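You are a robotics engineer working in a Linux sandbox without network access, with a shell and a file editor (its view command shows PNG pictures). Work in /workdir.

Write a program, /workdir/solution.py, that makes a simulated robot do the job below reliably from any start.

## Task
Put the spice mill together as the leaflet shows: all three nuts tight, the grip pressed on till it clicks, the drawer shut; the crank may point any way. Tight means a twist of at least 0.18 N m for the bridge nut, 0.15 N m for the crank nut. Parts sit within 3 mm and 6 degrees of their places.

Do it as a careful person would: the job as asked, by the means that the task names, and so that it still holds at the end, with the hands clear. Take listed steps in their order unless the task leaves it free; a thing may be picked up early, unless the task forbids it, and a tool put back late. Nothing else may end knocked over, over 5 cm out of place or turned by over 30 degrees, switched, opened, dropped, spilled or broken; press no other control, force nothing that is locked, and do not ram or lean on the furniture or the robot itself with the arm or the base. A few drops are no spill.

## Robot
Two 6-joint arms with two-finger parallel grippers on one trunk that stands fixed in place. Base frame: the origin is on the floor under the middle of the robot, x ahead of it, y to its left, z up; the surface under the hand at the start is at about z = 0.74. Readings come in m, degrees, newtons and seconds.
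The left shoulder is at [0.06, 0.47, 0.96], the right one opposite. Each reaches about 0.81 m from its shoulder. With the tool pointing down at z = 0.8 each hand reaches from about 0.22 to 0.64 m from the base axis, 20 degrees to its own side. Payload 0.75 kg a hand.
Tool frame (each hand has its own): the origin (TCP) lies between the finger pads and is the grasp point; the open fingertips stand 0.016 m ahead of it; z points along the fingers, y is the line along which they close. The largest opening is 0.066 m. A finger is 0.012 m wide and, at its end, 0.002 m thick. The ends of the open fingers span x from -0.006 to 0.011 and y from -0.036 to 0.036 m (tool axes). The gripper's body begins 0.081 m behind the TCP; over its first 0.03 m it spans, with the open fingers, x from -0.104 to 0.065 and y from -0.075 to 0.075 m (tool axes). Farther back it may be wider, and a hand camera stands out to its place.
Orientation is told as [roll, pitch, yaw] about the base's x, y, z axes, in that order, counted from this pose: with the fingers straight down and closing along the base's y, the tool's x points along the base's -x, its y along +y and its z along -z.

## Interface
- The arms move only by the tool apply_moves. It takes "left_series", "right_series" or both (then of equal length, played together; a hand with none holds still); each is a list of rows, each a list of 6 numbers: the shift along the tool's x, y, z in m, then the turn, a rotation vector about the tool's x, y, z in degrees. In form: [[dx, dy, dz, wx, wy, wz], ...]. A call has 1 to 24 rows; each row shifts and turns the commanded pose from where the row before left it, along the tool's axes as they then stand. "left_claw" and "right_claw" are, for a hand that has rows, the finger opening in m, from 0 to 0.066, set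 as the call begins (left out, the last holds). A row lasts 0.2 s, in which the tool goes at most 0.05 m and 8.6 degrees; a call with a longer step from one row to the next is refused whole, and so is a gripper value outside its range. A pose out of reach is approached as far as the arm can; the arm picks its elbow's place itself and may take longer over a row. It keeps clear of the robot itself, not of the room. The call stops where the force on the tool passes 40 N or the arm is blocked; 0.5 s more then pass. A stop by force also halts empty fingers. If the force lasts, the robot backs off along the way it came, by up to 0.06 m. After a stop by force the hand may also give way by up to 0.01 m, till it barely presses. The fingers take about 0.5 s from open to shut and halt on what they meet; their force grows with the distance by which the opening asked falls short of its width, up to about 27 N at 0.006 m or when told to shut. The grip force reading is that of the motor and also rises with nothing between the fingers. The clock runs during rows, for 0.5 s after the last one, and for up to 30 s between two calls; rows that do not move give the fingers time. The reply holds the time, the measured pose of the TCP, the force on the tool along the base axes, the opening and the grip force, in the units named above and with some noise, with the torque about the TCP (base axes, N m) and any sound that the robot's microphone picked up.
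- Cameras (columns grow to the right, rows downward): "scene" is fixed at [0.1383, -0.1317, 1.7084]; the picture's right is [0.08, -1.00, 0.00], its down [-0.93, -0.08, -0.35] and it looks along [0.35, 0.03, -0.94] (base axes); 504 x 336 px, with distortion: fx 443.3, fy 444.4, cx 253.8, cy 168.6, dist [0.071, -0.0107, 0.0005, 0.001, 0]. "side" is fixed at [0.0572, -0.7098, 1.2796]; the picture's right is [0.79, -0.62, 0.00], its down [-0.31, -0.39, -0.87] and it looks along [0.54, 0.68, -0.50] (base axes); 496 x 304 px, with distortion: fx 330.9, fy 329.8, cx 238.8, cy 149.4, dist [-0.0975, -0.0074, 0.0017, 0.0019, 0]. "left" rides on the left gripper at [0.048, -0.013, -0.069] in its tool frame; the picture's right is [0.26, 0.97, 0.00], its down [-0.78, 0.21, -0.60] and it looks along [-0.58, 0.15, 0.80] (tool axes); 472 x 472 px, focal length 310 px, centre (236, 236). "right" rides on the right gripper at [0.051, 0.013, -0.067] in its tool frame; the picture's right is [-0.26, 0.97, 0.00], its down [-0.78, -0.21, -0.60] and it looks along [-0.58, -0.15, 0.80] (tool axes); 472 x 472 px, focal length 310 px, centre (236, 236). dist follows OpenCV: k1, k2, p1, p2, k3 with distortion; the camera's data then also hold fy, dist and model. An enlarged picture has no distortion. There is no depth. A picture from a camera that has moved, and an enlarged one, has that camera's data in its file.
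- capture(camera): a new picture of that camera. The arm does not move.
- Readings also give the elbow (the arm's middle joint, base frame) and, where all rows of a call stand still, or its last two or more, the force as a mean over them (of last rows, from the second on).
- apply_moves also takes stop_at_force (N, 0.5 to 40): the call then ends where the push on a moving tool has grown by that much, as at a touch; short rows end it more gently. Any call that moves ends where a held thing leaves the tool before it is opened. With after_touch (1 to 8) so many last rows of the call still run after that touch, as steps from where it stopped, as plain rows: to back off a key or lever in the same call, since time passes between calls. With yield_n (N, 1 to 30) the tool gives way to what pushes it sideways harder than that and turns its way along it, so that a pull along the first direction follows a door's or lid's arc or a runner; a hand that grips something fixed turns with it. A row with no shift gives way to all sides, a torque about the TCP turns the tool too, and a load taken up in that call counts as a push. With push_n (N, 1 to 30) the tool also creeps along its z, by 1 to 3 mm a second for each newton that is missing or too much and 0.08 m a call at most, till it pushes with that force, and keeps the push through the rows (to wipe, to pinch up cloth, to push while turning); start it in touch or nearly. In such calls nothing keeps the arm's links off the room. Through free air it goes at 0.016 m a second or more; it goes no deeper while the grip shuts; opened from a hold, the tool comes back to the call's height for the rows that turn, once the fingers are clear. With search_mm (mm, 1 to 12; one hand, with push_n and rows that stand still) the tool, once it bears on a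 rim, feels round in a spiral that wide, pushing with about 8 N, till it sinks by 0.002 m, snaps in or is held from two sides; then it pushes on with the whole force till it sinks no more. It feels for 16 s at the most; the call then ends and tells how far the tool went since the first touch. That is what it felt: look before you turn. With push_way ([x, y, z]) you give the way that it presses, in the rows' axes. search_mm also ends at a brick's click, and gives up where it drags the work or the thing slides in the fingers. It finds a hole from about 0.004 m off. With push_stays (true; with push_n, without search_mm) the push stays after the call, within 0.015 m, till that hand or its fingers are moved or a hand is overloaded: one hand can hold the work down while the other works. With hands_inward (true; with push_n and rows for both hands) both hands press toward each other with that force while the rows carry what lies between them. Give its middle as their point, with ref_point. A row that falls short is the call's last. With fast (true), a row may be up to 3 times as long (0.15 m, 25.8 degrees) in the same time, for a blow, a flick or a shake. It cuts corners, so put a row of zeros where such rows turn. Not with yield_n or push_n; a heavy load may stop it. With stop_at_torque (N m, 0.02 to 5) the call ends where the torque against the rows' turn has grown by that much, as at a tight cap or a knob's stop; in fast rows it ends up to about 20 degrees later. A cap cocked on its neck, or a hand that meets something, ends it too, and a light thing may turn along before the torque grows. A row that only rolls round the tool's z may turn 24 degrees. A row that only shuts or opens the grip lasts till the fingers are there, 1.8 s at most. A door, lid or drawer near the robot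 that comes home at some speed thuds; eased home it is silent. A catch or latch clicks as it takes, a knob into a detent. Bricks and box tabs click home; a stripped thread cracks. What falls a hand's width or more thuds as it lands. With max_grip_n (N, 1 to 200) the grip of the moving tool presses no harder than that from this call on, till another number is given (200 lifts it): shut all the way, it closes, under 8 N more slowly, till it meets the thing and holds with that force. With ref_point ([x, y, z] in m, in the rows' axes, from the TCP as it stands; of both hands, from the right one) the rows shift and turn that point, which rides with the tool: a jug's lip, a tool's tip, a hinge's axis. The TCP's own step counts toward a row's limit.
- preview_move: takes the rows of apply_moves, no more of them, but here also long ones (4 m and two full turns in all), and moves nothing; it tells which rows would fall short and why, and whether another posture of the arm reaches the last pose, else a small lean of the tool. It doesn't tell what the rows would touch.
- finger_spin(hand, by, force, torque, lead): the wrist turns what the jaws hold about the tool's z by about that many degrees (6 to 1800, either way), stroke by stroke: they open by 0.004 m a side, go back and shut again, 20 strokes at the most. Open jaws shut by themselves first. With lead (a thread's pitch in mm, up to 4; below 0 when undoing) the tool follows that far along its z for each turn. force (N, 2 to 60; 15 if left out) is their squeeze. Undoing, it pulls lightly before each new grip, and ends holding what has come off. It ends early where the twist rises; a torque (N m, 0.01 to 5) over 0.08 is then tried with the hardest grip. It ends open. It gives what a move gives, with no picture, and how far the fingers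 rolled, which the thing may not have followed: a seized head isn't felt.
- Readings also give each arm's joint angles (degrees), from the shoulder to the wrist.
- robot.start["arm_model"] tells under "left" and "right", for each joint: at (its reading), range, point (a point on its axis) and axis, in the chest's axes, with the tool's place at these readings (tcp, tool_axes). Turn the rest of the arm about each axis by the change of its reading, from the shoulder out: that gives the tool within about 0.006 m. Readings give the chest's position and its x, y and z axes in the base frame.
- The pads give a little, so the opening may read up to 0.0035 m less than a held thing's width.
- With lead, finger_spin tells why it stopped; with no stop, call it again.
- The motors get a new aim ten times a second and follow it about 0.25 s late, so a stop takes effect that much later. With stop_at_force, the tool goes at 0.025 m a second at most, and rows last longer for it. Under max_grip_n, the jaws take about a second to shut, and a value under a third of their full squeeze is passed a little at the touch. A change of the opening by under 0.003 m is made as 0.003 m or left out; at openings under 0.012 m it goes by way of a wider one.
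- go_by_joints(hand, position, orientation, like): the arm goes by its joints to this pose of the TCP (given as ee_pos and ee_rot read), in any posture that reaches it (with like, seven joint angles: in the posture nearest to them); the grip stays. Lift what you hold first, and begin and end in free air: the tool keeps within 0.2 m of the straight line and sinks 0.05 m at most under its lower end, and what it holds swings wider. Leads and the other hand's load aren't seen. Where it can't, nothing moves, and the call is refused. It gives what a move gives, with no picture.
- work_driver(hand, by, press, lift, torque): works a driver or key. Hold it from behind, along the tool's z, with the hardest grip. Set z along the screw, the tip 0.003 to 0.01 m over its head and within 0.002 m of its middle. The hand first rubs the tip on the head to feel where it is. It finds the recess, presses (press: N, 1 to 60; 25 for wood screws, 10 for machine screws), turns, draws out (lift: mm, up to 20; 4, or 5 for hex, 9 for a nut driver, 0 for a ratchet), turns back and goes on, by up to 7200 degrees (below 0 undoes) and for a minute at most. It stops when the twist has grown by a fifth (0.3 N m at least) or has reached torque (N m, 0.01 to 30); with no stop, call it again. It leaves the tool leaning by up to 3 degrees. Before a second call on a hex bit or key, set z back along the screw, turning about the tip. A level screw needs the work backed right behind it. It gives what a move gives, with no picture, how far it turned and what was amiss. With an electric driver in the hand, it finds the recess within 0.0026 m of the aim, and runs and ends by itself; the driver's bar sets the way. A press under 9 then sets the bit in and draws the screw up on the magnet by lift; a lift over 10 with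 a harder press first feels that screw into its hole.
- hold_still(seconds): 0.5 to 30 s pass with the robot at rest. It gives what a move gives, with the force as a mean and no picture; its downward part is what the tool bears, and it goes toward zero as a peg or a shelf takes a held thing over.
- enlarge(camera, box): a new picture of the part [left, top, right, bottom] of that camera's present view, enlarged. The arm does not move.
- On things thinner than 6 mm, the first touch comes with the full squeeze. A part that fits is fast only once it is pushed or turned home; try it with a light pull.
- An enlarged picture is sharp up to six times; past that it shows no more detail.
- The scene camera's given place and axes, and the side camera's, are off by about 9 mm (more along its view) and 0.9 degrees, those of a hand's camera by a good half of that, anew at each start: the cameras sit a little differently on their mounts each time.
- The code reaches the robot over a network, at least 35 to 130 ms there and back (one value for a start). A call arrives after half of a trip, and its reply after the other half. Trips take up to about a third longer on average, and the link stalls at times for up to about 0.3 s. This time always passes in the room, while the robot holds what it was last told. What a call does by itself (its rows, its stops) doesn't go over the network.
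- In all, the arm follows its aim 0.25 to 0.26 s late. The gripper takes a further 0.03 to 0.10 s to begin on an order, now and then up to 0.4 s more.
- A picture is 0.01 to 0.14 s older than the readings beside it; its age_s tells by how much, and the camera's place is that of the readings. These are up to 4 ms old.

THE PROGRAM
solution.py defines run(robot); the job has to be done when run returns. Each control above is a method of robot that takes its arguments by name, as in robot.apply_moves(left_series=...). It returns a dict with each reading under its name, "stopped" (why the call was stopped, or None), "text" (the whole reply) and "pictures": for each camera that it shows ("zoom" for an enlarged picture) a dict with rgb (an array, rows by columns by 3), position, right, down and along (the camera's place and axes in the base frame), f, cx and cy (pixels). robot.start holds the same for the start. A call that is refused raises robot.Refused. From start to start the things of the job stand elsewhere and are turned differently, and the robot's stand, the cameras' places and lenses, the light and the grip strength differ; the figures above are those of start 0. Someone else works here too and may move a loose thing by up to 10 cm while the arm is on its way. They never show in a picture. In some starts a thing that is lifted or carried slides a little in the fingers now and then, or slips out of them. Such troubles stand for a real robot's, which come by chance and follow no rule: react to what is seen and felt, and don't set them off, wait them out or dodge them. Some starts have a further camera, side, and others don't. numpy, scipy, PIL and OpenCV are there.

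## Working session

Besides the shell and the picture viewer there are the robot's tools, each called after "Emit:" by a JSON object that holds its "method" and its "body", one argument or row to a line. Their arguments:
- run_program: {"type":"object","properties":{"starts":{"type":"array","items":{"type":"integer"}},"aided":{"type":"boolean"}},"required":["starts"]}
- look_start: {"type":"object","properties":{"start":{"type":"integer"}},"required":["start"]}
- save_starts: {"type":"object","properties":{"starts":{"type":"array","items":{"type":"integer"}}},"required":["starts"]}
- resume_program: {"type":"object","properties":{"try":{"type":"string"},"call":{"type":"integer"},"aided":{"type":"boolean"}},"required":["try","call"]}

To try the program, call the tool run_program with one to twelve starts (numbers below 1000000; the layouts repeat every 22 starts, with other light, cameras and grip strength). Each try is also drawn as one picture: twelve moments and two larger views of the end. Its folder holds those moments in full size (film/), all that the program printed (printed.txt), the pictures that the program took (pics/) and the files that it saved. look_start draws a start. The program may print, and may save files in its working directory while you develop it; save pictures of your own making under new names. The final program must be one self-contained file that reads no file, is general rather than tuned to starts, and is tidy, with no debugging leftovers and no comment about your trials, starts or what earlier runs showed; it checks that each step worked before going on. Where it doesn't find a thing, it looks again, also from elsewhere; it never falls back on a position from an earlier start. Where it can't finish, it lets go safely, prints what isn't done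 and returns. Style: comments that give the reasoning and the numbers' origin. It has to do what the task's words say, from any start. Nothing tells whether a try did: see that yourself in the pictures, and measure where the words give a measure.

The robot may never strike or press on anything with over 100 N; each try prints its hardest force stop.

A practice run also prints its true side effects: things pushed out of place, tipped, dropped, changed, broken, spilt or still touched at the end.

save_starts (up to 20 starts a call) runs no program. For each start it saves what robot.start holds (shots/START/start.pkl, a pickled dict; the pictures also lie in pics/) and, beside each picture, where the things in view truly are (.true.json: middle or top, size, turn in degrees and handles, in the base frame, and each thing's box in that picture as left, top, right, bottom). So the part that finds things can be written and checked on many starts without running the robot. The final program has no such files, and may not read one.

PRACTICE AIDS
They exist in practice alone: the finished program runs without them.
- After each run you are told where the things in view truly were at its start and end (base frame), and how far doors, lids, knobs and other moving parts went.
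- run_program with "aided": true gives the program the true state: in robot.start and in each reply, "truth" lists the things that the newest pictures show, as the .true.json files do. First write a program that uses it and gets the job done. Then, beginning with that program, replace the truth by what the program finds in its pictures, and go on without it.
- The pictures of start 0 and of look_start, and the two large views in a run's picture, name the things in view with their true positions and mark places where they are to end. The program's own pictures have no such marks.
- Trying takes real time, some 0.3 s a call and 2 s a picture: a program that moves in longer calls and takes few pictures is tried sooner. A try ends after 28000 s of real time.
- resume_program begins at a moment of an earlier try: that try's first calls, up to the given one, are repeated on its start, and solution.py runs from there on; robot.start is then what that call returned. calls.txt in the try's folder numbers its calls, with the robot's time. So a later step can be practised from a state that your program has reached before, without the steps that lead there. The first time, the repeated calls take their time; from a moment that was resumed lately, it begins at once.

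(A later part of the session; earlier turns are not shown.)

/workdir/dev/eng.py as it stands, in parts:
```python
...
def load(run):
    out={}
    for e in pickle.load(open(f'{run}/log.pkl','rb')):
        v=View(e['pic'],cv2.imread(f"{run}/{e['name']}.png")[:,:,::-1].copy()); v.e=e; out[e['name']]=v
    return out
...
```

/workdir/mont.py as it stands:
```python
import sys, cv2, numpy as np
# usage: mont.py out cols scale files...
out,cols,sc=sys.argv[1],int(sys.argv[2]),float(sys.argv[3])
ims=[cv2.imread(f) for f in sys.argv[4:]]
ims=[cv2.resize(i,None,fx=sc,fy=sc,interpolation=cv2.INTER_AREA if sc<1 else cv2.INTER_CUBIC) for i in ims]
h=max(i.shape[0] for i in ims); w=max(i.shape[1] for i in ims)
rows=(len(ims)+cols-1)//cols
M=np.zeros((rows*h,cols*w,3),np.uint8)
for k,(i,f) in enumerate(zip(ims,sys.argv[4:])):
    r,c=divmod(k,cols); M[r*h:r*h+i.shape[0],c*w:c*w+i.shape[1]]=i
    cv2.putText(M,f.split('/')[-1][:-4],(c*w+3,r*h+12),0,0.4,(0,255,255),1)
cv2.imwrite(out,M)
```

```bash
cd /workdir; awk '$1>=470 && $1<=492 || $1>=585 && $1<=604' runs/037_start7/moves.txt | cut -c1-210; ls runs/037_start7 | grep -E "d0(47|48|49|59)" 
```

```text
470 549.0 apply l 6 [ -76.2   10.2 -133.8   -0.8    0.1   -0.7] {} -> [0.3199, -0.0934, 0.9466] [3.3, -29.5, -72.5] F [0.5, -1.1, -2.8] T [-0.09, 0.03, -0.03] w 0.0245 29.6 
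471 552.6 apply l 15 [-65.9 255.5  40.1 -35.5   0.6 -69.4] {} -> [0.5342, 0.0727, 0.9709] [-0.7, -32.4, 7.4] F [-3.4, 4.0, -1.3] T [-0.09, -0.04, -0.03] w 0.0243 29.8 
472 554.0 apply l 4 [24.2  0.7 42.  -1.7  0.   1.3] {} -> [0.5384, 0.0733, 0.9269] [1.6, -32.5, 6.1] F [-0.2, 0.4, 0.6] T [0.0, 0.03, 0.0] w 0.0243 30.1 
473 555.1 apply l 3 [10.7  0.1 12.8  0.   0.1  0.3] {} -> [0.5378, 0.0747, 0.9117] [1.7, -32.5, 6.2] F [0.1, 0.0, 0.5] T [0.01, 0.08, 0.09] w 0.0243 29.7 
474 556.3 apply l 3 [ 6.9 -1.3  7.5  0.2  0.1  0.5] {} -> [0.5356, 0.0737, 0.8984] [2.4, -32.3, 5.1] F [0.3, -1.2, 0.3] T [0.04, 0.07, 0.03] w 0.0243 30.6 
477 557.4 apply l 1 [-0.  -0.5 -0.1  0.3 -0.7 -0.2] {} -> [0.5352, 0.0727, 0.8943] [2.2, -32.7, 5.3] F [0.3, -1.7, 6.1] T [0.02, 0.23, -0.01] w 0.0244 29.6 
478 558.1 apply l 1 [-0.7  0.4  0.4  0.3 -0.3  0.1] {} -> [0.5351, 0.0726, 0.8943] [2.1, -33.2, 4.7] F [-0.2, -1.7, 6.0] T [0.1, 0.2, 0.1] w 0.0243 30.0 
479 558.9 apply l 1 [-0.7  0.5  0.5 -0.1  0.2 -0.4] {} -> [0.5351, 0.0726, 0.8943] [2.1, -33.1, 4.8] F [-2.4, 3.2, 0.9] T [0.02, -0.11, -0.05] w 0.0243 29.9 
480 559.6 apply l 1 [-0.7  0.5  0.5 -0.1  0.1 -0.3] {} -> [0.5351, 0.0726, 0.8943] [2.0, -33.1, 4.8] F [-2.5, 1.9, -0.1] T [0.07, -0.11, -0.03] w 0.0243 30.1 
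481 560.4 apply l 1 [-0.7  0.5  0.5 -0.2  0.1 -0.3] {} -> [0.535, 0.0727, 0.8944] [1.9, -32.9, 5.0] F [-2.7, 2.2, -3.3] T [0.03, -0.15, -0.11] w 0.0243 30.2 
482 561.2 apply l 1 [-0.8  0.4  0.5 -0.2 -0.1 -0.1] {} -> [0.535, 0.0728, 0.8944] [1.9, -32.9, 5.2] F [-1.5, 1.6, -2.9] T [-0.03, -0.14, -0.06] w 0.0243 30.5 
483 562.3 apply l 3 [ 0.8  0.2  3.  -0.  -0.1  0.1] {} -> [0.5352, 0.0726, 0.8943] [2.0, -32.8, 5.5] F [-9.3, 5.8, 0.5] T [-0.1, -0.14, -0.06] w 0.0243 29.5 
484 563.5 apply l 3 [ 1.   0.4  2.9  0.2 -0.3  0.3] {} -> [0.5354, 0.0724, 0.8942] [2.2, -33.4, 5.5] F [-8.8, 4.7, 9.4] T [0.06, 0.22, 0.1] w 0.0243 29.8 
485 568.9 apply l 24 [-0.5  0.7  0.4 -0.   0.   0. ] {} -> [0.5352, 0.0724, 0.8943] [2.2, -33.8, 4.7] F [-7.8, 5.4, 3.8] T [0.13, 0.03, -0.01] w 0.0243 29.8 
486 570.0 apply l 3 [ 1.7 -0.1  2.5  0.   0.   0. ] {} -> [0.5352, 0.0724, 0.8942] [2.2, -33.8, 4.7] F [-6.8, 2.6, 8.3] T [0.22, 0.24, 0.03] w 0.0243 29.6 
487 571.2 apply l 3 [-5.6  0.5 -8.3 -0.  -0.  -0.1] {} -> [0.535, 0.0725, 0.8944] [2.2, -33.6, 4.7] F [-2.0, 1.8, -1.8] T [0.0, -0.16, -0.05] w 0.0243 30.1 
488 572.3 apply l 3 [-5.6  0.5 -8.3 -0.  -0.  -0.1] {} -> [0.5408, 0.0799, 0.8998] [2.5, -33.3, 5.3] F [-1.3, 1.2, -1.2] T [-0.02, -0.07, -0.09] w 0.0243 29.8 
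491 573.9 apply l 4 [ 4.1 -6.2 -2.8  0.9  0.2  0.5] {} -> [0.5367, 0.0737, 0.9013] [2.1, -33.1, 5.0] F [0.7, 0.4, -0.2] T [0.02, 0.0, 0.0] w 0.0243 29.5 
492 574.9 apply l 2 [ 1.3 -0.5  2.2  0.3 -0.   0.2] {} -> [0.5367, 0.0723, 0.9015] [1.7, -33.1, 5.0] F [-0.1, -0.2, -0.1] T [0.08, 0.04, 0.07] w 0.0243 29.8 
585 689.4 apply l 3 [-0.1  1.2  3.4  0.1  0.1 -0.3] {} -> [0.5414, 0.0757, 0.8951] [-0.1, -22.5, 5.4] F [-0.3, -0.7, 2.8] T [0.08, 0.08, 0.03] w 0.0245 29.9 
586 690.5 apply l 3 [ 2.1 -0.6  2.3 -0.2 -0.1 -0.2] {} -> [0.5415, 0.0756, 0.8951] [0.0, -22.7, 5.5] F [-1.7, 1.0, 6.0] T [0.12, 0.18, -0.03] w 0.0243 29.5 
587 695.9 apply l 24 [ 1.1 -0.5 -0.5  0.  -0.   0. ] {} -> [0.5415, 0.0756, 0.895] [0.1, -22.9, 5.8] F [-1.4, 2.2, 6.0] T [0.12, 0.09, 0.0] w 0.0243 29.7 
588 697.1 apply l 3 [-3.9  0.2 -9.2 -0.  -0.  -0.1] {} -> [0.541, 0.0762, 0.8962] [0.2, -22.6, 5.8] F [-2.4, 1.6, -1.6] T [-0.05, -0.11, -0.02] w 0.0243 29.7 
589 698.2 apply l 3 [-3.8  0.2 -9.2 -0.  -0.  -0.1] {} -> [0.54, 0.0769, 0.9009] [0.6, -22.2, 5.7] F [-1.5, 1.6, -1.8] T [-0.09, -0.06, -0.01] w 0.0243 29.7 
592 699.9 apply l 4 [-2.8 -0.4  3.1  0.7 -0.3  0.1] {} -> [0.5437, 0.0741, 0.9092] [-0.6, -22.9, 6.2] F [-3.2, 3.4, -0.7] T [-0.03, -0.07, -0.04] w 0.0243 30.6 
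593 701.1 apply l 3 [ 1.2 -0.   2.8  0.   0.   0. ] {} -> [0.5438, 0.074, 0.9091] [-0.7, -22.9, 6.2] F [0.4, -0.9, 0.2] T [0.08, 0.02, 0.03] w 0.0243 29.9 
594 702.5 apply l 3 [ 1.2 -0.   2.8  0.   0.   0. ] {} -> [0.5439, 0.0736, 0.9019] [-0.8, -22.9, 6.1] F [0.9, -1.2, 0.7] T [0.07, 0.07, 0.03] w 0.0243 30.5 
595 703.6 apply l 3 [ 1.1 -0.   2.5  0.   0.   0. ] {} -> [0.5432, 0.0739, 0.8985] [-0.7, -22.8, 5.9] F [1.9, -1.2, -0.1] T [0.03, 0.05, 0.0] w 0.0243 29.9 
596 704.6 apply l 2 [-0.7  3.   0.3 -0.5  0.3  0.3] {} -> [0.5429, 0.0761, 0.8967] [-0.1, -22.4, 5.5] F [-0.8, 0.3, -0.2] T [-0.01, -0.06, 0.0] w 0.0242 29.8 
597 705.3 apply l 1 [-0.8  0.7  0.3 -0.  -0.1 -0.1] {} -> [0.5429, 0.0761, 0.8967] [-0.1, -22.4, 5.6] F [-0.2, -0.7, -0.9] T [0.0, -0.03, -0.01] w 0.0242 29.9 
598 706.1 apply l 1 [-0.8  0.7  0.3 -0.  -0.1  0. ] {} -> [0.5429, 0.0761, 0.8971] [-0.1, -22.4, 5.4] F [-2.9, 2.6, -1.0] T [-0.03, -0.04, 0.0] w 0.0242 29.9 
599 706.9 apply l 1 [-0.8  0.7  0.3 -0.1 -0.1 -0.2] {} -> [0.543, 0.0758, 0.8968] [-0.1, -22.7, 5.5] F [0.9, -1.7, 1.2] T [0.04, 0.12, -0.01] w 0.0242 29.8 
600 707.6 apply l 1 [-0.7  1.   0.3 -0.   0.2 -0.1] {} -> [0.5424, 0.0758, 0.8956] [0.1, -22.6, 5.4] F [-2.5, 0.3, -1.1] T [-0.05, -0.09, 0.0] w 0.0243 29.9 
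601 708.6 apply l 2 [-2.5  1.  -2.5  0.1  0.1 -0.2] {} -> [0.5427, 0.0763, 0.8975] [0.1, -22.4, 5.4] F [-3.1, 1.4, -1.9] T [-0.04, -0.1, 0.0] w 0.0243 30.4 
602 709.8 apply l 3 [ 0.2  0.5  3.2  0.1 -0.1 -0.1] {} -> [0.5492, 0.0827, 0.8974] [-0.2, -22.7, 6.2] F [3.3, -2.4, 0.2] T [0.07, 0.05, 0.05] w 0.0243 29.9 
603 711.9 apply l 8 [ 6.8 -5.2  0.5  0.1  0.2  0.6] {} -> [0.5486, 0.0822, 0.8964] [-0.1, -22.7, 6.2] F [1.3, 1.5, -0.7] T [-0.03, 0.03, 0.02] w 0.0242 29.5 
604 713.9 apply l 7 [ 6.2 -4.8  0.7  0.2  0.2  0.6] {} -> [0.5486, 0.082, 0.8926] [-0.2, -22.7, 6.0] F [2.6, 1.4, 0.4] T [0.02, -0.01, 0.02] w 0.0242 30.1 
d0475_mill.jpg
d0476_nut.jpg
d0489_mill.jpg
d0490_nut.jpg
d0590_mill.jpg
d0591_nut.jpg
```

```bash
cd /workdir; ls runs/037_start7 | grep -E "^d11[0-3]" | tr '\n' ' '; python mont.py /tmp/a.jpg 2 0.8 $(ls runs/037_start7/d11[0-3]*_nut.jpg | tail -1) $(ls runs/037_start7/d11[0-3]*_mill.jpg | tail -1) runs/037_start7/d0475_mill.jpg runs/037_start7/d0476_nut.jpg
```

```text
d1102_mill.jpg d1102_nut.jpg d1122_mill.jpg d1122_nut.jpg d1132_mill.jpg d1132_nut.jpg d1138_nut.jpg 
```

View /tmp/a.jpg

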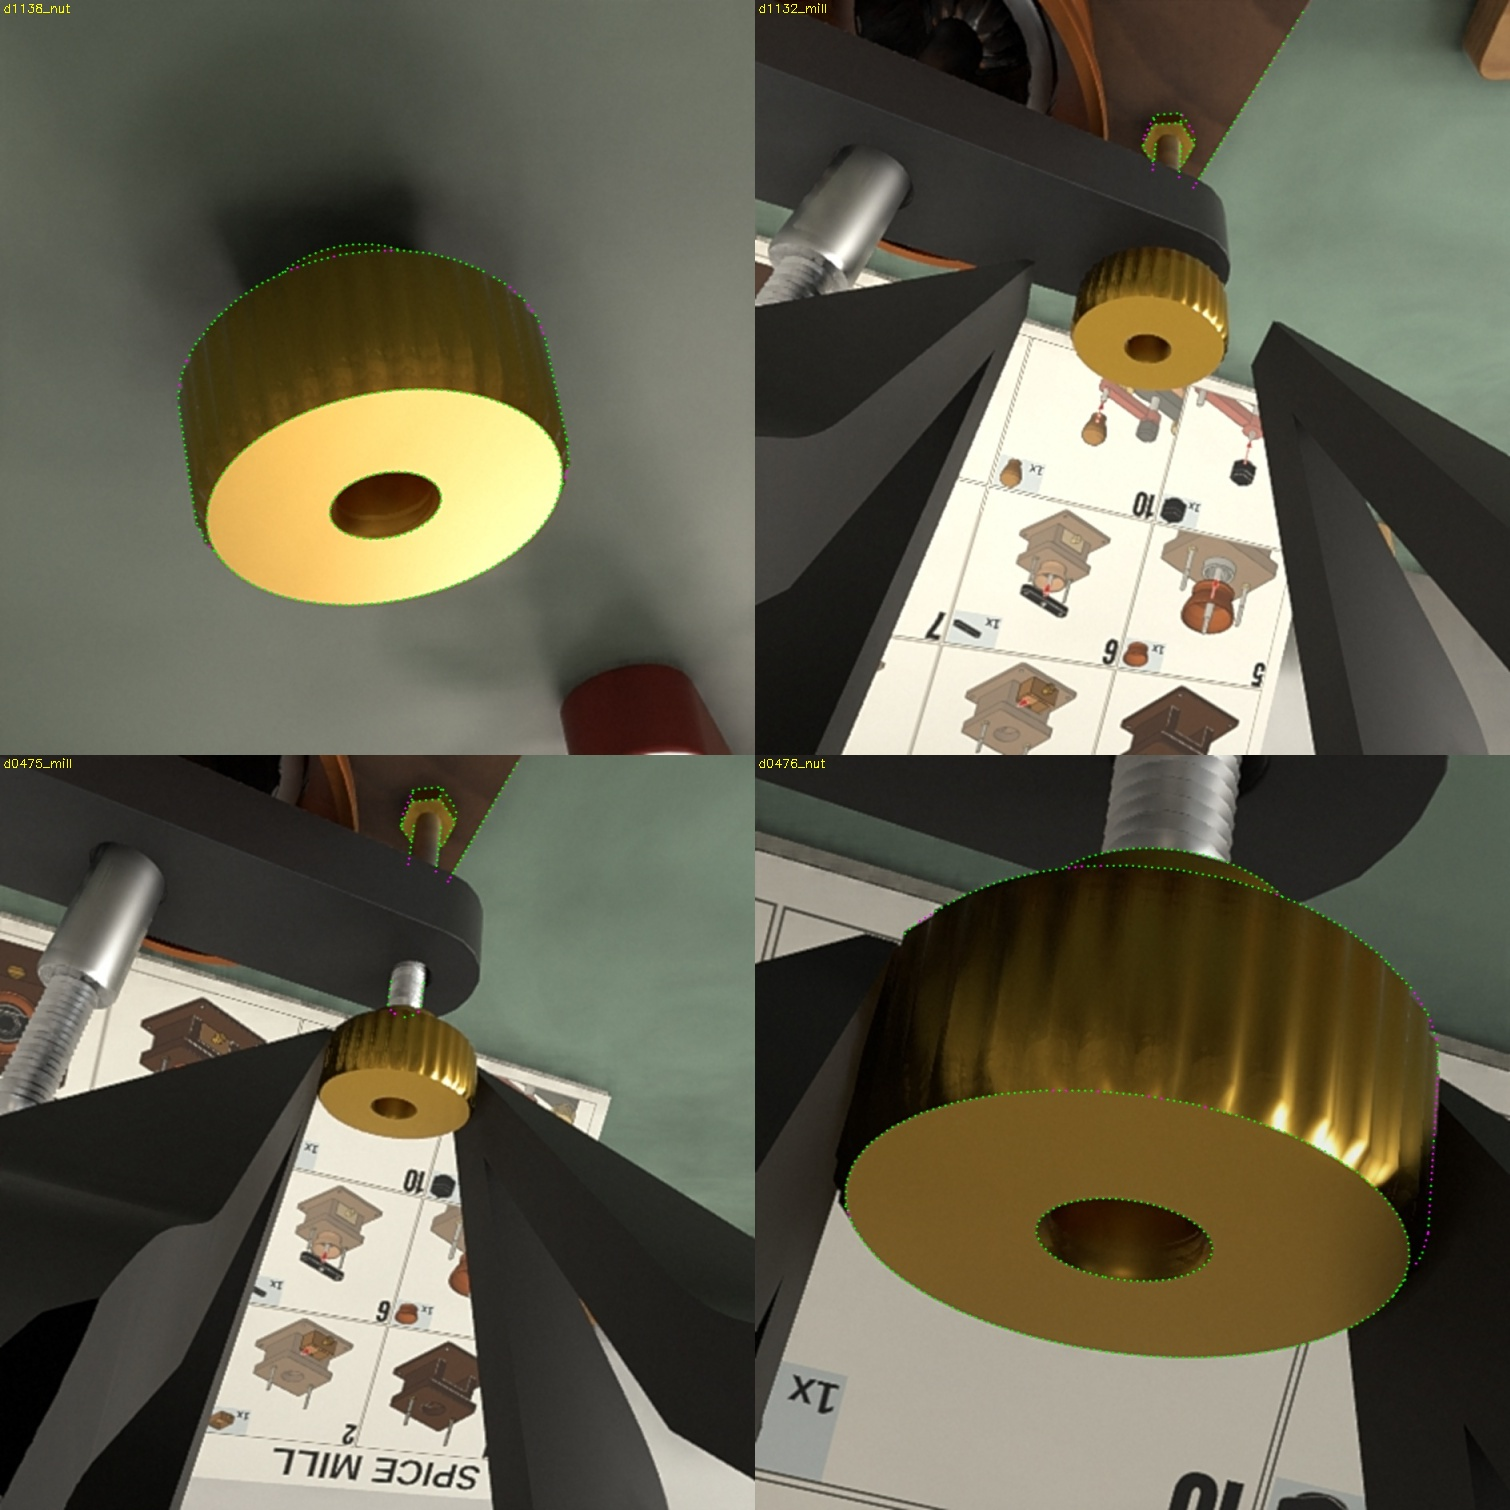

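```bash
cd /workdir; awk '$1>=1120 && $1<=1152' runs/037_start4/moves.txt | cut -c1-330; grep -n -B3 -A12 "SHOVE grip" runs/037_start14/printed.txt | cut -c1-160 | head -60
```

```text
1120 1584.1 apply r 3 [1.3 0.  2.7 0.  0.  0. ] {} -> [0.5767, -0.0644, 0.8893] [-2.0, -25.5, 84.5] F [-2.0, -2.2, 2.9] T [-0.08, 0.11, 0.04] w 0.022 24.7 
1121 1585.3 apply r 3 [1.3 0.  2.7 0.  0.  0. ] {} -> [0.5792, -0.0674, 0.8852] [-2.2, -25.6, 84.3] F [-2.5, -2.7, 3.0] T [0.0, -0.05, -0.04] w 0.0216 25.2 
1122 1586.5 apply r 3 [-4.3 -0.2 -9.  -0.  -0.  -0. ] {} -> [0.5774, -0.066, 0.8931] [-2.2, -25.5, 84.6] F [-2.1, -0.8, 0.4] T [0.08, -0.02, 0.04] w 0.0216 25.0 
1123 1587.8 apply r 4 [ -4.7   1.2 -12.8  -0.   -0.   -0. ] {} -> [0.5749, -0.0676, 0.8941] [-1.4, -24.9, 84.3] F [0.9, 0.8, -1.3] T [0.01, -0.04, 0.01] w 0.0216 25.3 
1124 1589.2 apply r 4 [ -6.2  -0.8 -12.1   0.6  -0.6  -0.3] {} -> [0.5758, -0.0671, 0.907] [-2.2, -25.6, 84.4] F [0.7, 0.4, -1.8] T [0.03, -0.01, 0.03] w 0.0216 24.9 
1127 1592.1 apply r 19 [-7.2 -6.5  8.9  0.3 -4.6  0.1] {} -> [0.5764, -0.0618, 0.9013] [-1.9, -27.0, 84.5] F [0.8, 0.0, -2.2] T [-0.08, 0.01, -0.02] w 0.0216 25.1 {'right hand out of reach, approached as far as the arm can': 'row 10 (row 10: the arm is stretched; short by 0.003 m and 0.0 degrees)'}
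1128 1595.8 apply r 15 [-2.3 -6.9  6.4  0.4 -2.9  0.3] {} -> [0.5833, -0.0588, 0.8933] [-1.8, -29.7, 84.3] F [1.3, 0.6, -2.0] T [-0.05, 0.03, 0.0] w 0.0216 25.0 
1129 1597.5 apply r 5 [-0.9 -1.2  2.1  0.4 -0.2  0. ] {} -> [0.5857, -0.0577, 0.8934] [-2.4, -30.3, 84.1] F [-2.4, -1.6, -1.8] T [-0.02, 0.05, 0.03] w 0.0216 25.0 
1130 1598.9 apply r 4 [ 0.3  1.1  1.5 -0.3  0.4 -0.2] {} -> [0.5848, -0.0583, 0.8945] [-2.0, -30.0, 83.9] F [0.9, 0.2, -1.1] T [0.05, -0.01, -0.01] w 0.0216 25.0 
1131 1600.5 apply r 5 [-0.2  0.4  1.8  0.   0.1 -0.4] {} -> [0.5852, -0.0588, 0.895] [-2.6, -29.8, 84.4] F [0.3, -0.7, -0.9] T [0.06, -0.04, 0.0] w 0.0216 25.0 
1132 1602.3 apply r 5 [-0.5  0.9  2.  -0.3 -0.1  0.1] {} -> [0.5839, -0.0561, 0.8938] [-2.5, -30.1, 84.8] F [-0.6, -0.8, -1.5] T [-0.06, 0.03, -0.01] w 0.0212 25.0 
1133 1603.9 apply r 5 [ 1.6 -0.8  0.8 -0.   0.3  0.4] {} -> [0.5847, -0.0564, 0.897] [-2.8, -30.1, 84.7] F [-0.3, -0.6, 0.0] T [0.03, 0.03, -0.01] w 0.0212 24.7 
1134 1605.2 apply r 4 [ 2.6  0.2  2.8 -0.4  0.2  0.3] {} -> [0.5836, -0.0571, 0.9021] [-3.1, -30.2, 84.9] F [1.9, 2.1, 1.5] T [0.07, -0.02, 0.01] w 0.0212 24.6 
1135 1607.4 apply r 8 [ 2.8 -0.2  3.8 -0.6  0.4  0.5] {} -> [0.5844, -0.0568, 0.8949] [-2.2, -30.0, 84.2] F [0.9, 1.0, 2.5] T [-0.01, -0.06, -0.01] w 0.0202 25.0 
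1136 1609.6 apply r 8 [ 2.3 -0.4  3.7 -0.   0.1 -0.1] {} -> [0.5834, -0.0582, 0.8909] [-1.7, -29.5, 83.7] F [0.0, -0.6, -0.5] T [0.01, 0.06, 0.0] w 0.0202 25.0 
1137 1612.0 apply r 9 [ 0.5 -1.8  4.5  0.3 -0.4 -0.5] {} -> [0.5854, -0.0567, 0.8899] [-2.3, -30.1, 84.3] F [-0.3, 0.4, 0.6] T [-0.02, 0.08, 0.03] w 0.0198 25.5 
1138 1613.9 apply r 7 [ 2.  -0.1  3.7 -0.   0.2 -0. ] {} -> [0.5862, -0.0538, 0.888] [-3.0, -30.6, 84.8] F [-0.8, 0.1, 6.4] T [-0.12, 0.05, 0.0] w 0.0184 25.2 
1139 1615.2 apply r 3 [-4.5  0.5 -8.8 -0.  -0.  -0. ] {} -> [0.584, -0.0564, 0.888] [-2.3, -29.8, 84.4] F [1.1, 1.2, 1.6] T [0.01, -0.07, 0.02] w 0.0173 24.8 
1140 1616.2 apply r 3 [-4.4  0.5 -8.8 -0.  -0.  -0. ] {} -> [0.5835, -0.0567, 0.8881] [-2.1, -29.7, 84.4] F [-1.6, -0.7, 1.2] T [-0.06, -0.03, 0.02] w 0.0173 25.4 {'right hand out of reach, approached as far as the arm can': 'row 2 (row 2: the arm is stretched; short by 0.005 m and 0.0 degrees)'}
1141 1617.4 apply r 3 [-4.3  0.7 -8.9 -0.  -0.  -0. ] {} -> [0.5809, -0.0584, 0.8884] [-1.2, -29.0, 84.1] F [0.4, 0.5, -1.8] T [0.09, -0.07, 0.0] w 0.0173 25.0 
1142 1618.5 apply r 3 [-3.8  1.2 -9.  -0.  -0.  -0. ] {} -> [0.5804, -0.0604, 0.8966] [-1.3, -29.0, 84.1] F [-1.3, 0.2, -2.5] T [0.05, -0.04, -0.03] w 0.0173 24.7 
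1143 1619.9 apply r 4 [ -5.3   1.7 -12.5  -0.   -0.   -0. ] {} -> [0.5773, -0.0629, 0.9101] [-1.0, -28.8, 83.7] F [-3.1, -0.7, -2.3] T [0.01, 0.06, 0.01] w 0.0173 24.9 
1144 1621.1 apply l 2 [0. 0. 0. 0. 0. 0.] {'left_claw': 0.0615} -> [0.2974, 0.5567, 1.1294] [-0.5, -2.7, 19.8] F [-1.4, -0.8, -0.8] T [0.01, -0.09, 0.04] w 0.0616 0.1 
1145 1621.9 apply r 4 [ -4.   17.2 -44.5   0.    0.    0. ] {} -> [0.5774, -0.0627, 0.9112] [-1.1, -28.9, 83.8] F [-1.7, -0.4, -1.9] T [0.04, -0.02, -0.02] w 0.0 18.7 {'stopped': 'stopped in row 1 (right hand): the held thing left the tool; the commanded pose is now the measured one', 'heard': 'thud', 'stopped in row 1 (right ha
1146 1623.1 apply r 2 [0. 0. 0. 0. 0. 0.] {'right_claw': 0.01} -> [0.5769, -0.0631, 0.9067] [-0.5, -28.5, 83.4] F [-1.5, -1.0, -0.7] T [-0.04, 0.06, 0.02] w 0.0101 0.2 
1147 1628.6 apply r 22 [ 480.4 -261.4 -379.7   25.6   19.6  100.4] {} -> [0.5087, -0.6005, 1.2006] [4.9, -14.1, -15.6] F [-1.8, 0.6, -1.0] T [0.02, 0.02, 0.03] w 0.0101 0.0 {'stopped': 'stopped in row 22 (right hand): the arm was blocked; the commanded pose is now the measured one', 'stopped in row 22 (right hand)': 'the arm was
1148 1629.4 apply r 10 [215.7 -24.   37.2   5.6  10.9   4.9] {} -> [0.5087, -0.6005, 1.2006] [4.9, -14.0, -15.6] F [-1.7, 0.0, -1.5] T [-0.05, 0.03, -0.04] w 0.0101 0.1 {'right hand out of reach, approached as far as the arm can': 'row 1 (row 1: joint 3, 5 at its end (1 is at the shoulder); short by 0.005 m and 0.0 degrees)'}
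91-before [-1.03  0.02 -1.77  0.05  0.24 -0.26]
92-width 9.1 [ 0.04  0.07 -1.37  0.07  0.05  0.03]
93-   see 196 spindle 0.72 n163 d [-2.46  1.57 -4.53  0.27  1.23  0.06]
94:SHOVE grip left 0.4 [143.77 -21.23 104.24  43.88 130.99 -15.84] [-19.   -32.91   0.  ] [ 140.21  -84.88    7.74   91.84   28.16 -119.26]
95-   see 200 grip 0.00 n0 d [0. 0. 0. 0. 0. 0.]
96-Trying to stand the spindle in the body: the grip is not where it was.
97-survey grip 1.0 [ 153.98  -61.21    7.74   91.35   28.77 -118.62]
98:SHOVE grip left 0.4 [143.78 -21.23 104.24  43.88 130.99 -15.83] [-19.   -32.91   0.  ] [ 140.22  -84.91    7.74   91.97   28.   -119.43]
99-   see 219 grip 0.00 n0 d [0. 0. 0. 0. 0. 0.]
100-Trying to stand the spindle in the body: the grip is not where it was.
101-survey grip 1.0 [ 153.98  -61.18    7.74   91.31   28.82 -118.57]
102-   see 238 spindle 0.31 n165 d [ 1.29 -2.68  0.09  0.62 -0.28  0.91]
103-   see 238 spindle 0.57 n148 d [ -2.8   -0.65 -20.55  13.48  -1.52  -1.77]
104-    sink [ 0.48 -5.45 18.64 -0.24 -0.82 -0.34] 2.2 [-0.3 -0.5  0.9]
105-    sink [-0.25 -0.85 15.13 -0.19 -0.1  -0.08] 2.7 [-0.3 -0.7  0.5]
106-    sink [ 0.29  0.57 13.   -0.13  0.26  0.15] 4.5 [0. 0. 1.]
107-    sink [-0.06  1.87  7.31  0.02  0.42  0.13] 2.8 [-0.1  0.7  1.9]
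108-    sink [-0.45  3.29  0.79  0.57  0.53  0.4 ] 0.3 [-2.2  2.8  1.5]
109-inspect spindle 0.55 [-146.5  -159.53   13.24  -66.32   77.48   60.35]
110-CARRY spindle right 0.1 0.0 [-8.95  0.   31.06  0.   84.    0.  ] [-188.57 -165.82   13.24  -49.47   85.68   45.01]
```

View /workdir/runs/037_start4/film.png

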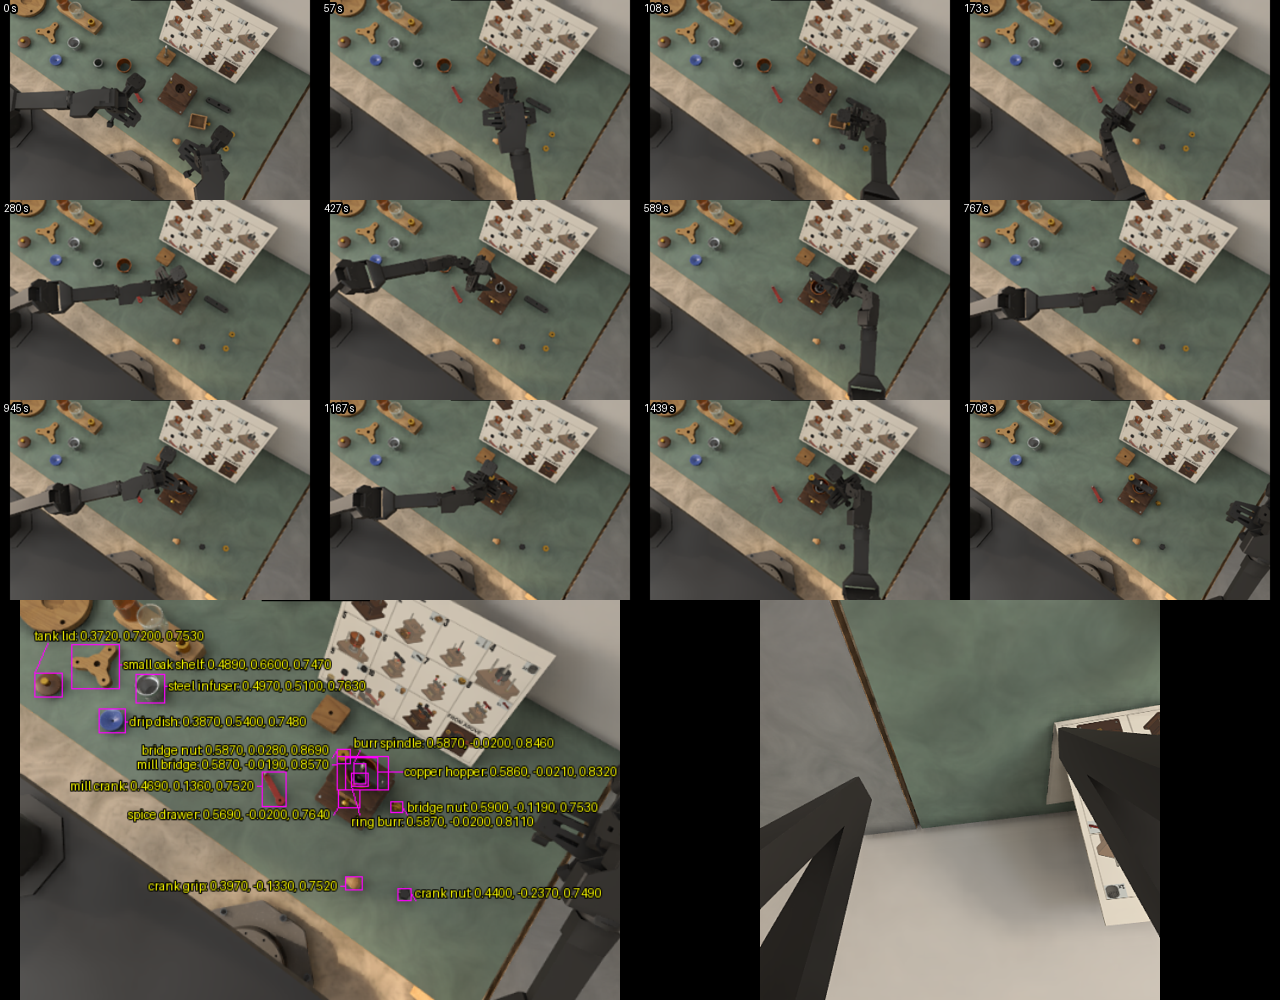

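```bash
cd /workdir; awk '$1>=858 && $1<=867' runs/037_start7/moves.txt | cut -c1-190; echo; awk '$1>=946 && $1<=955' runs/037_start16/moves.txt | cut -c1-190; echo; awk '$1>=1000 && $1<=1014' runs/037_start4/moves.txt | cut -c1-190; sed -n '1125,1128p;1146,1148p' runs/037_start4/calls.txt | cut -c1-300; python - <<E
import pickle
s=pickle.load(open('shots/0/start.pkl','rb')) if __import__('os').path.exists('shots/0/start.pkl') else None
print(s and [ (j['at'],j['range']) for j in s['arm_model']['right']['joints']] if s and 'joints' in s['arm_model']['right'] else s and s['arm_model']['right'])
E
```

```text
858 1032.2 apply l 1 [ 1.5 -0.6 -0.5  0.3  0.3 -0.1] {} -> [0.5383, 0.076, 0.8935] [2.1, -22.8, 9.6] F [3.4, -2.9, 5.9] T [0.1, 0.11, 0.03] w 0.0244 31.0 
859 1033.0 apply l 1 [ 1.4 -0.5 -0.5  0.1  0.4  0. ] {} -> [0.5383, 0.0762, 0.8934] [1.8, -22.4, 9.9] F [1.6, -1.5, 4.3] T [0.0, -0.03, -0.01] w 0.0244 30.0 
860 1033.8 apply l 1 [ 1.4 -0.7 -0.6 -0.1 -0.   0.3] {} -> [0.5382, 0.0762, 0.8934] [1.8, -22.4, 10.0] F [3.2, -0.9, 3.1] T [-0.01, -0.04, -0.03] w 0.0244 30.5 
861 1034.5 apply l 1 [ 1.4 -0.7 -0.6 -0.  -0.   0.4] {} -> [0.536, 0.0751, 0.8915] [1.9, -22.2, 9.5] F [6.4, -5.6, 4.0] T [0.16, 0.05, 0.03] w 0.0244 30.2 
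862 1035.5 apply l 2 [-2.   0.1 -2.6 -0.1 -0.2 -0.1] {} -> [0.5358, 0.0751, 0.8917] [1.9, -22.2, 9.4] F [4.4, -0.6, -7.2] T [-0.16, -0.23, -0.04] w 0.0244 30.4 
863 1036.5 apply l 2 [-2.1  0.  -2.3 -0.2 -0.2 -0.2] {} -> [0.5327, 0.0727, 0.8992] [2.2, -22.1, 9.3] F [-3.3, 3.8, -0.8] T [-0.07, 0.01, -0.01] w 0.0244 30.4 
864 1038.0 apply l 5 [-3.1  1.7  4.5  0.1 -0.3 -0.3] {} -> [0.5353, 0.0744, 0.8982] [2.2, -22.1, 9.4] F [-2.8, 3.9, -0.2] T [0.03, 0.06, 0.05] w 0.0244 30.0 
865 1039.6 apply l 3 [-0.4  0.5  3.4  0.1 -0.3 -0.2] {} -> [0.5372, 0.0753, 0.8921] [1.9, -22.2, 9.4] F [-1.0, 0.5, -2.4] T [-0.19, -0.09, -0.04] w 0.0244 29.9 {'stopped': 'stopped in row 3 
866 1040.8 apply l 3 [ 1.4 -0.2  2.6 -0.1 -0.2 -0.2] {} -> [0.5373, 0.0753, 0.8921] [1.9, -22.2, 9.4] F [1.5, -1.4, 0.5] T [-0.13, 0.14, 0.05] w 0.0244 29.8 
867 1042.1 apply l 3 [ 1.5 -0.1  2.6 -0.1 -0.2 -0.2] {} -> [0.5374, 0.0752, 0.892] [2.0, -22.6, 9.5] F [-0.4, 0.1, 9.0] T [0.05, 0.22, 0.02] w 0.0244 29.7 

946 1174.2 apply l 3 [ 1.9 -0.9  2.5  0.   0.   0.2] {} -> [0.5381, 0.0809, 0.8971] [-0.1, -22.0, 7.1] F [0.6, 0.4, -2.0] T [0.0, 0.1, 0.01] w 0.0244 27.0 
947 1175.4 apply l 3 [ 2.4 -0.4  2.3 -0.   0.1  0.3] {} -> [0.5379, 0.0791, 0.8979] [-0.4, -22.2, 7.0] F [3.2, -3.7, 0.0] T [0.03, 0.04, 0.04] w 0.0244 27.2 
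948 1176.6 apply l 3 [ 1.1  0.   2.8 -0.  -0.  -0. ] {} -> [0.5373, 0.0794, 0.8943] [-0.3, -22.2, 6.8] F [1.0, 0.4, -0.9] T [0.0, 0.03, 0.01] w 0.0244 27.1 
949 1177.8 apply l 3 [ 1.1  0.   2.8 -0.  -0.  -0. ] {} -> [0.5381, 0.0783, 0.8941] [-0.6, -22.4, 6.9] F [3.3, -2.7, -0.5] T [0.01, 0.06, 0.02] w 0.0244 27.3 
950 1179.0 apply l 3 [ 1.1  0.   2.8 -0.  -0.  -0. ] {} -> [0.5378, 0.0786, 0.8923] [-0.6, -22.4, 6.8] F [2.1, -1.9, -0.8] T [0.05, 0.06, 0.01] w 0.0244 26.9 
951 1180.2 apply l 3 [ 1.1  0.   2.8 -0.  -0.  -0. ] {} -> [0.5385, 0.0781, 0.8927] [-0.8, -22.5, 6.9] F [1.3, -1.2, 0.2] T [0.05, 0.08, 0.0] w 0.0244 27.1 
952 1181.5 apply l 3 [ 1.1  0.1  2.8 -0.  -0.  -0. ] {} -> [0.5388, 0.0778, 0.8909] [-0.8, -22.9, 6.7] F [2.4, -4.4, 6.2] T [0.06, 0.13, 0.02] w 0.0244 27.2 
953 1184.3 apply l 24 [ 1.5  2.8 -0.7 -0.  -0.  -0. ] {} -> [0.5369, 0.0803, 0.8894] [-0.8, -23.0, 6.6] F [-1.1, 1.9, 0.5] T [-0.11, -0.08, -0.11] w 0.0246 27.2 {'stopped': 'stopped in row 1
954 1185.5 apply l 3 [ 1.2  0.1  2.8 -0.  -0.  -0. ] {} -> [0.5369, 0.0803, 0.8894] [-0.8, -23.0, 6.6] F [0.4, 0.2, 0.4] T [0.03, -0.01, -0.04] w 0.0246 27.0 
955 1186.7 apply l 3 [ 1.2  0.1  2.8 -0.  -0.  -0. ] {} -> [0.5371, 0.0802, 0.8892] [-0.5, -23.3, 6.3] F [-1.1, 0.0, 8.4] T [0.11, 0.15, 0.06] w 0.0246 27.6 

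1000 1424.8 apply r 3 [-5.1 -0.4 -8.6 -0.  -0.  -0. ] {} -> [0.5859, -0.068, 0.9015] [-2.9, -30.7, 84.6] F [-4.5, -2.8, -1.0] T [0.05, -0.03, -0.03] w 0.0245 25.1 
1003 1426.4 apply r 3 [ 0.2 -0.8  3.4 -0.2 -0.7  0.1] {} -> [0.5864, -0.0667, 0.8998] [-2.9, -31.0, 84.7] F [0.2, 0.4, 0.0] T [-0.1, 0.01, 0.02] w 0.0245 25.3 
1004 1427.6 apply r 3 [ 1.7 -0.1  2.5 -0.2 -0.3  0.2] {} -> [0.5869, -0.0669, 0.891] [-1.9, -31.5, 83.7] F [3.8, 1.6, 2.5] T [-0.09, 0.08, -0.02] w 0.0245 25.0 
1005 1428.5 apply r 1 [ 0.1  0.2 -0.   0.3  0.2 -0.7] {} -> [0.5864, -0.0674, 0.8907] [-2.3, -31.5, 84.4] F [2.4, 2.4, 2.3] T [0.0, 0.05, 0.02] w 0.0245 25.0 
1006 1429.3 apply r 1 [-0.4 -0.2  0.3  0.2  0.2 -0.1] {} -> [0.5876, -0.0679, 0.8968] [-3.0, -31.2, 84.8] F [-4.9, -3.1, -1.3] T [0.06, -0.03, -0.01] w 0.0245 25.1 
1007 1430.3 apply r 2 [ 0.8  1.2  2.9 -0.3 -0.1  0.2] {} -> [0.5867, -0.0667, 0.8902] [-2.8, -31.2, 84.6] F [1.9, -0.9, 3.4] T [-0.08, 0.03, 0.0] w 0.0245 25.4 
1008 1431.3 apply r 2 [-1.4 -0.1 -2.8 -0.2 -0.1  0.1] {} -> [0.5855, -0.0669, 0.8963] [-2.7, -31.2, 84.9] F [-5.0, -2.1, -1.5] T [-0.02, -0.07, -0.03] w 0.0245 25.6 
1009 1432.2 apply r 2 [ 1.3 -1.   2.3  0.1 -0.1  0.3] {} -> [0.5863, -0.0658, 0.8938] [-2.6, -31.2, 84.8] F [-5.1, -3.5, -0.8] T [0.0, -0.05, 0.03] w 0.0245 24.6 
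1010 1433.0 apply r 1 [ 0.9 -0.5 -0.6  0.1 -0.1  0.2] {} -> [0.5873, -0.0665, 0.8902] [-2.3, -31.3, 84.2] F [3.6, 0.9, 4.1] T [-0.1, -0.02, 0.02] w 0.0245 25.2 
1011 1434.2 apply r 3 [ 2.   0.7  2.3  0.1  0.  -0.3] {} -> [0.5872, -0.0666, 0.8902] [-2.4, -31.4, 84.0] F [2.6, 1.3, 5.9] T [-0.12, 0.04, 0.01] w 0.0245 25.4 
1012 1439.0 apply r 24 [ 0.4  0.5 -0.2  0.   0.   0. ] {} -> [0.5874, -0.0662, 0.8952] [-2.7, -31.8, 84.0] F [-5.0, -2.7, -0.5] T [0.02, -0.04, -0.04] w 0.0245 25.3 {'stopped': 'stopped in r
1013 1440.2 apply r 3 [1.6 0.1 2.5 0.  0.  0. ] {} -> [0.5875, -0.0661, 0.895] [-2.7, -31.8, 84.0] F [-1.4, -0.4, 0.0] T [-0.06, 0.04, 0.03] w 0.0245 24.6 
1014 1441.4 apply r 3 [1.6 0.1 2.5 0.  0.  0. ] {} -> [0.5871, -0.0653, 0.8899] [-2.5, -31.7, 83.9] F [-0.1, -0.3, 4.1] T [-0.06, 0.06, 0.05] w 0.0245 24.9 
1125 1589.2 s capture
1126 1589.4 s enlarge
1127 1592.1 s apply_moves
1128 1595.8 s apply_moves
1146 1623.1 s apply_moves
1147 1628.6 s apply_moves
1148 1629.4 s apply_moves
{'at': [17.73, -2.25, 0.0, 81.64, 0.08, 101.46, 17.64], 'range': [[-175.0, 175.0], [-104.0, 70.0], [0.0, 0.0], [2.0, 178.0], [-175.0, 175.0], [-105.0, 126.0], [-175.0, 175.0]], 'point': [[0.06, -0.47, -0.048], [0.06, -0.47, 0.0], [0.06, -0.47, 0.0], [0.1055, -0.4555, 0.3021], [0.2927, -0.3956, 0.3389], [0.3863, -0.3657, 0.3574], [0.3848, -0.366, 0.2526]], 'axis': [[0.0, 0.0, 1.0], [-0.3046, 0.9525, 0.0], [0.0, 0.0, 0.0], [-0.3046, 0.9525, 0.0], [0.9362, 0.2994, 0.1842], [-0.3048, 0.9524, 0.0013], [-0.0144, -0.0032, -0.9999]], 'slides': [False, False, False, False, False, False, False], 'tcp': [0.3835, -0.3663, 0.1576], 'tool_axes': [[-0.9999, -0.0011, 0.0136], [-0.0012, 1.0, -0.0032], [-0.0136, -0.0032, -0.9999]]}
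```

```bash
cd /workdir; for r in 026 027 031 032 033; do echo "## $r"; grep -E "torque" runs/${r}_start9/moves.txt | grep stopped | cut -c1-250 | sed 's/-> \[[^]]*\]//' | tail -6; grep -E "stroke|tight" runs/${r}_start9/printed.txt | grep -v '!' | tail -8 | cut -c1-120; done
```

```text
## 026
## 027
## 031
1154 1760.2 apply l 17 [ 5.6  2.5  8.7 34.6  1.2 94.7] {'fast': np.False_, 'stop_at_torque': 0.2, 'left_claw': 0.0}  [4.7, -22.2, -36.8] F [-3.1, 2.2, -0.1] T [0.04, 0.07, -0.03] w 0.0234 32.4 {'stopped': 'stopped in row 10 
1159 1768.6 apply l 17 [ 6.4  2.7  8.5 34.9  1.1 94.7] {'fast': np.False_, 'stop_at_torque': 0.2, 'left_claw': 0.0}  [3.4, -24.0, -16.4] F [-0.1, -0.4, 1.0] T [-0.01, 0.12, -0.02] w 0.0234 32.5 {'stopped': 'stopped in row 7 (
1163 1775.8 apply l 17 [ 7.9  2.5  7.9 34.9  1.2 94.7] {'fast': np.False_, 'stop_at_torque': 0.2, 'left_claw': 0.0}  [2.2, -25.0, -1.1] F [-3.8, 4.2, -1.7] T [-0.06, -0.04, 0.0] w 0.0236 32.9 {'stopped': 'stopped in row 6 (
   stroke -102.0 [ 2.4 -1.6  2.1] [ 0.08 -0.14  0.03] 23.8
   stroke -102.0 [-2.3  1.5  0.1] [-0.07 -0.23  0.04] 23.4
   stroke -102.0 [-5.2  2.7  1.6] [ 0.04 -0.07  0.04] 23.6
   stroke -102.0 [-2.3  1.8  1.8] [-0.14 -0.21  0.07] 23.8
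   stroke -101.0 [ 1.4 -2.7  0.3] [-0.09 -0.35  0.17] 23.4
   stroke -43.0 [-3.1  2.2 -0.1] [ 0.04  0.07 -0.03] 23.4
   stroke -22.0 [-0.1 -0.4  1. ] [-0.01  0.12 -0.02] 23.4
   stroke -8.0 [-3.8  4.2 -1.7] [-0.06 -0.04  0.  ] 23.6
## 032
## 033
   stroke -101.0 [-2.7  2.7  2.7] [-0.07 -0.09  0.02] 23.8
   stroke -102.0 [-3.7  3.5 -2.5] [-0.03 -0.2   0.04] 23.4
   stroke -102.0 [-4.3  4.5 -1.7] [ 0.01 -0.05  0.04] 23.4
   stroke -102.0 [-2.8  3.1  5.1] [-0.1  -0.11  0.06] 23.8
   stroke -101.0 [-3.5  1.8  7.1] [-0.1   0.   -0.01] 23.4
   stroke -101.0 [-2.8  2.5  5.3] [-0.09 -0.07  0.  ] 23.8
   stroke -102.0 [-3.4  3.5  7.8] [-0.04  0.05  0.04] 23.4
   stroke -101.0 [-5.   4.4  9. ] [ 0.03 -0.01  0.01] 23.6
```

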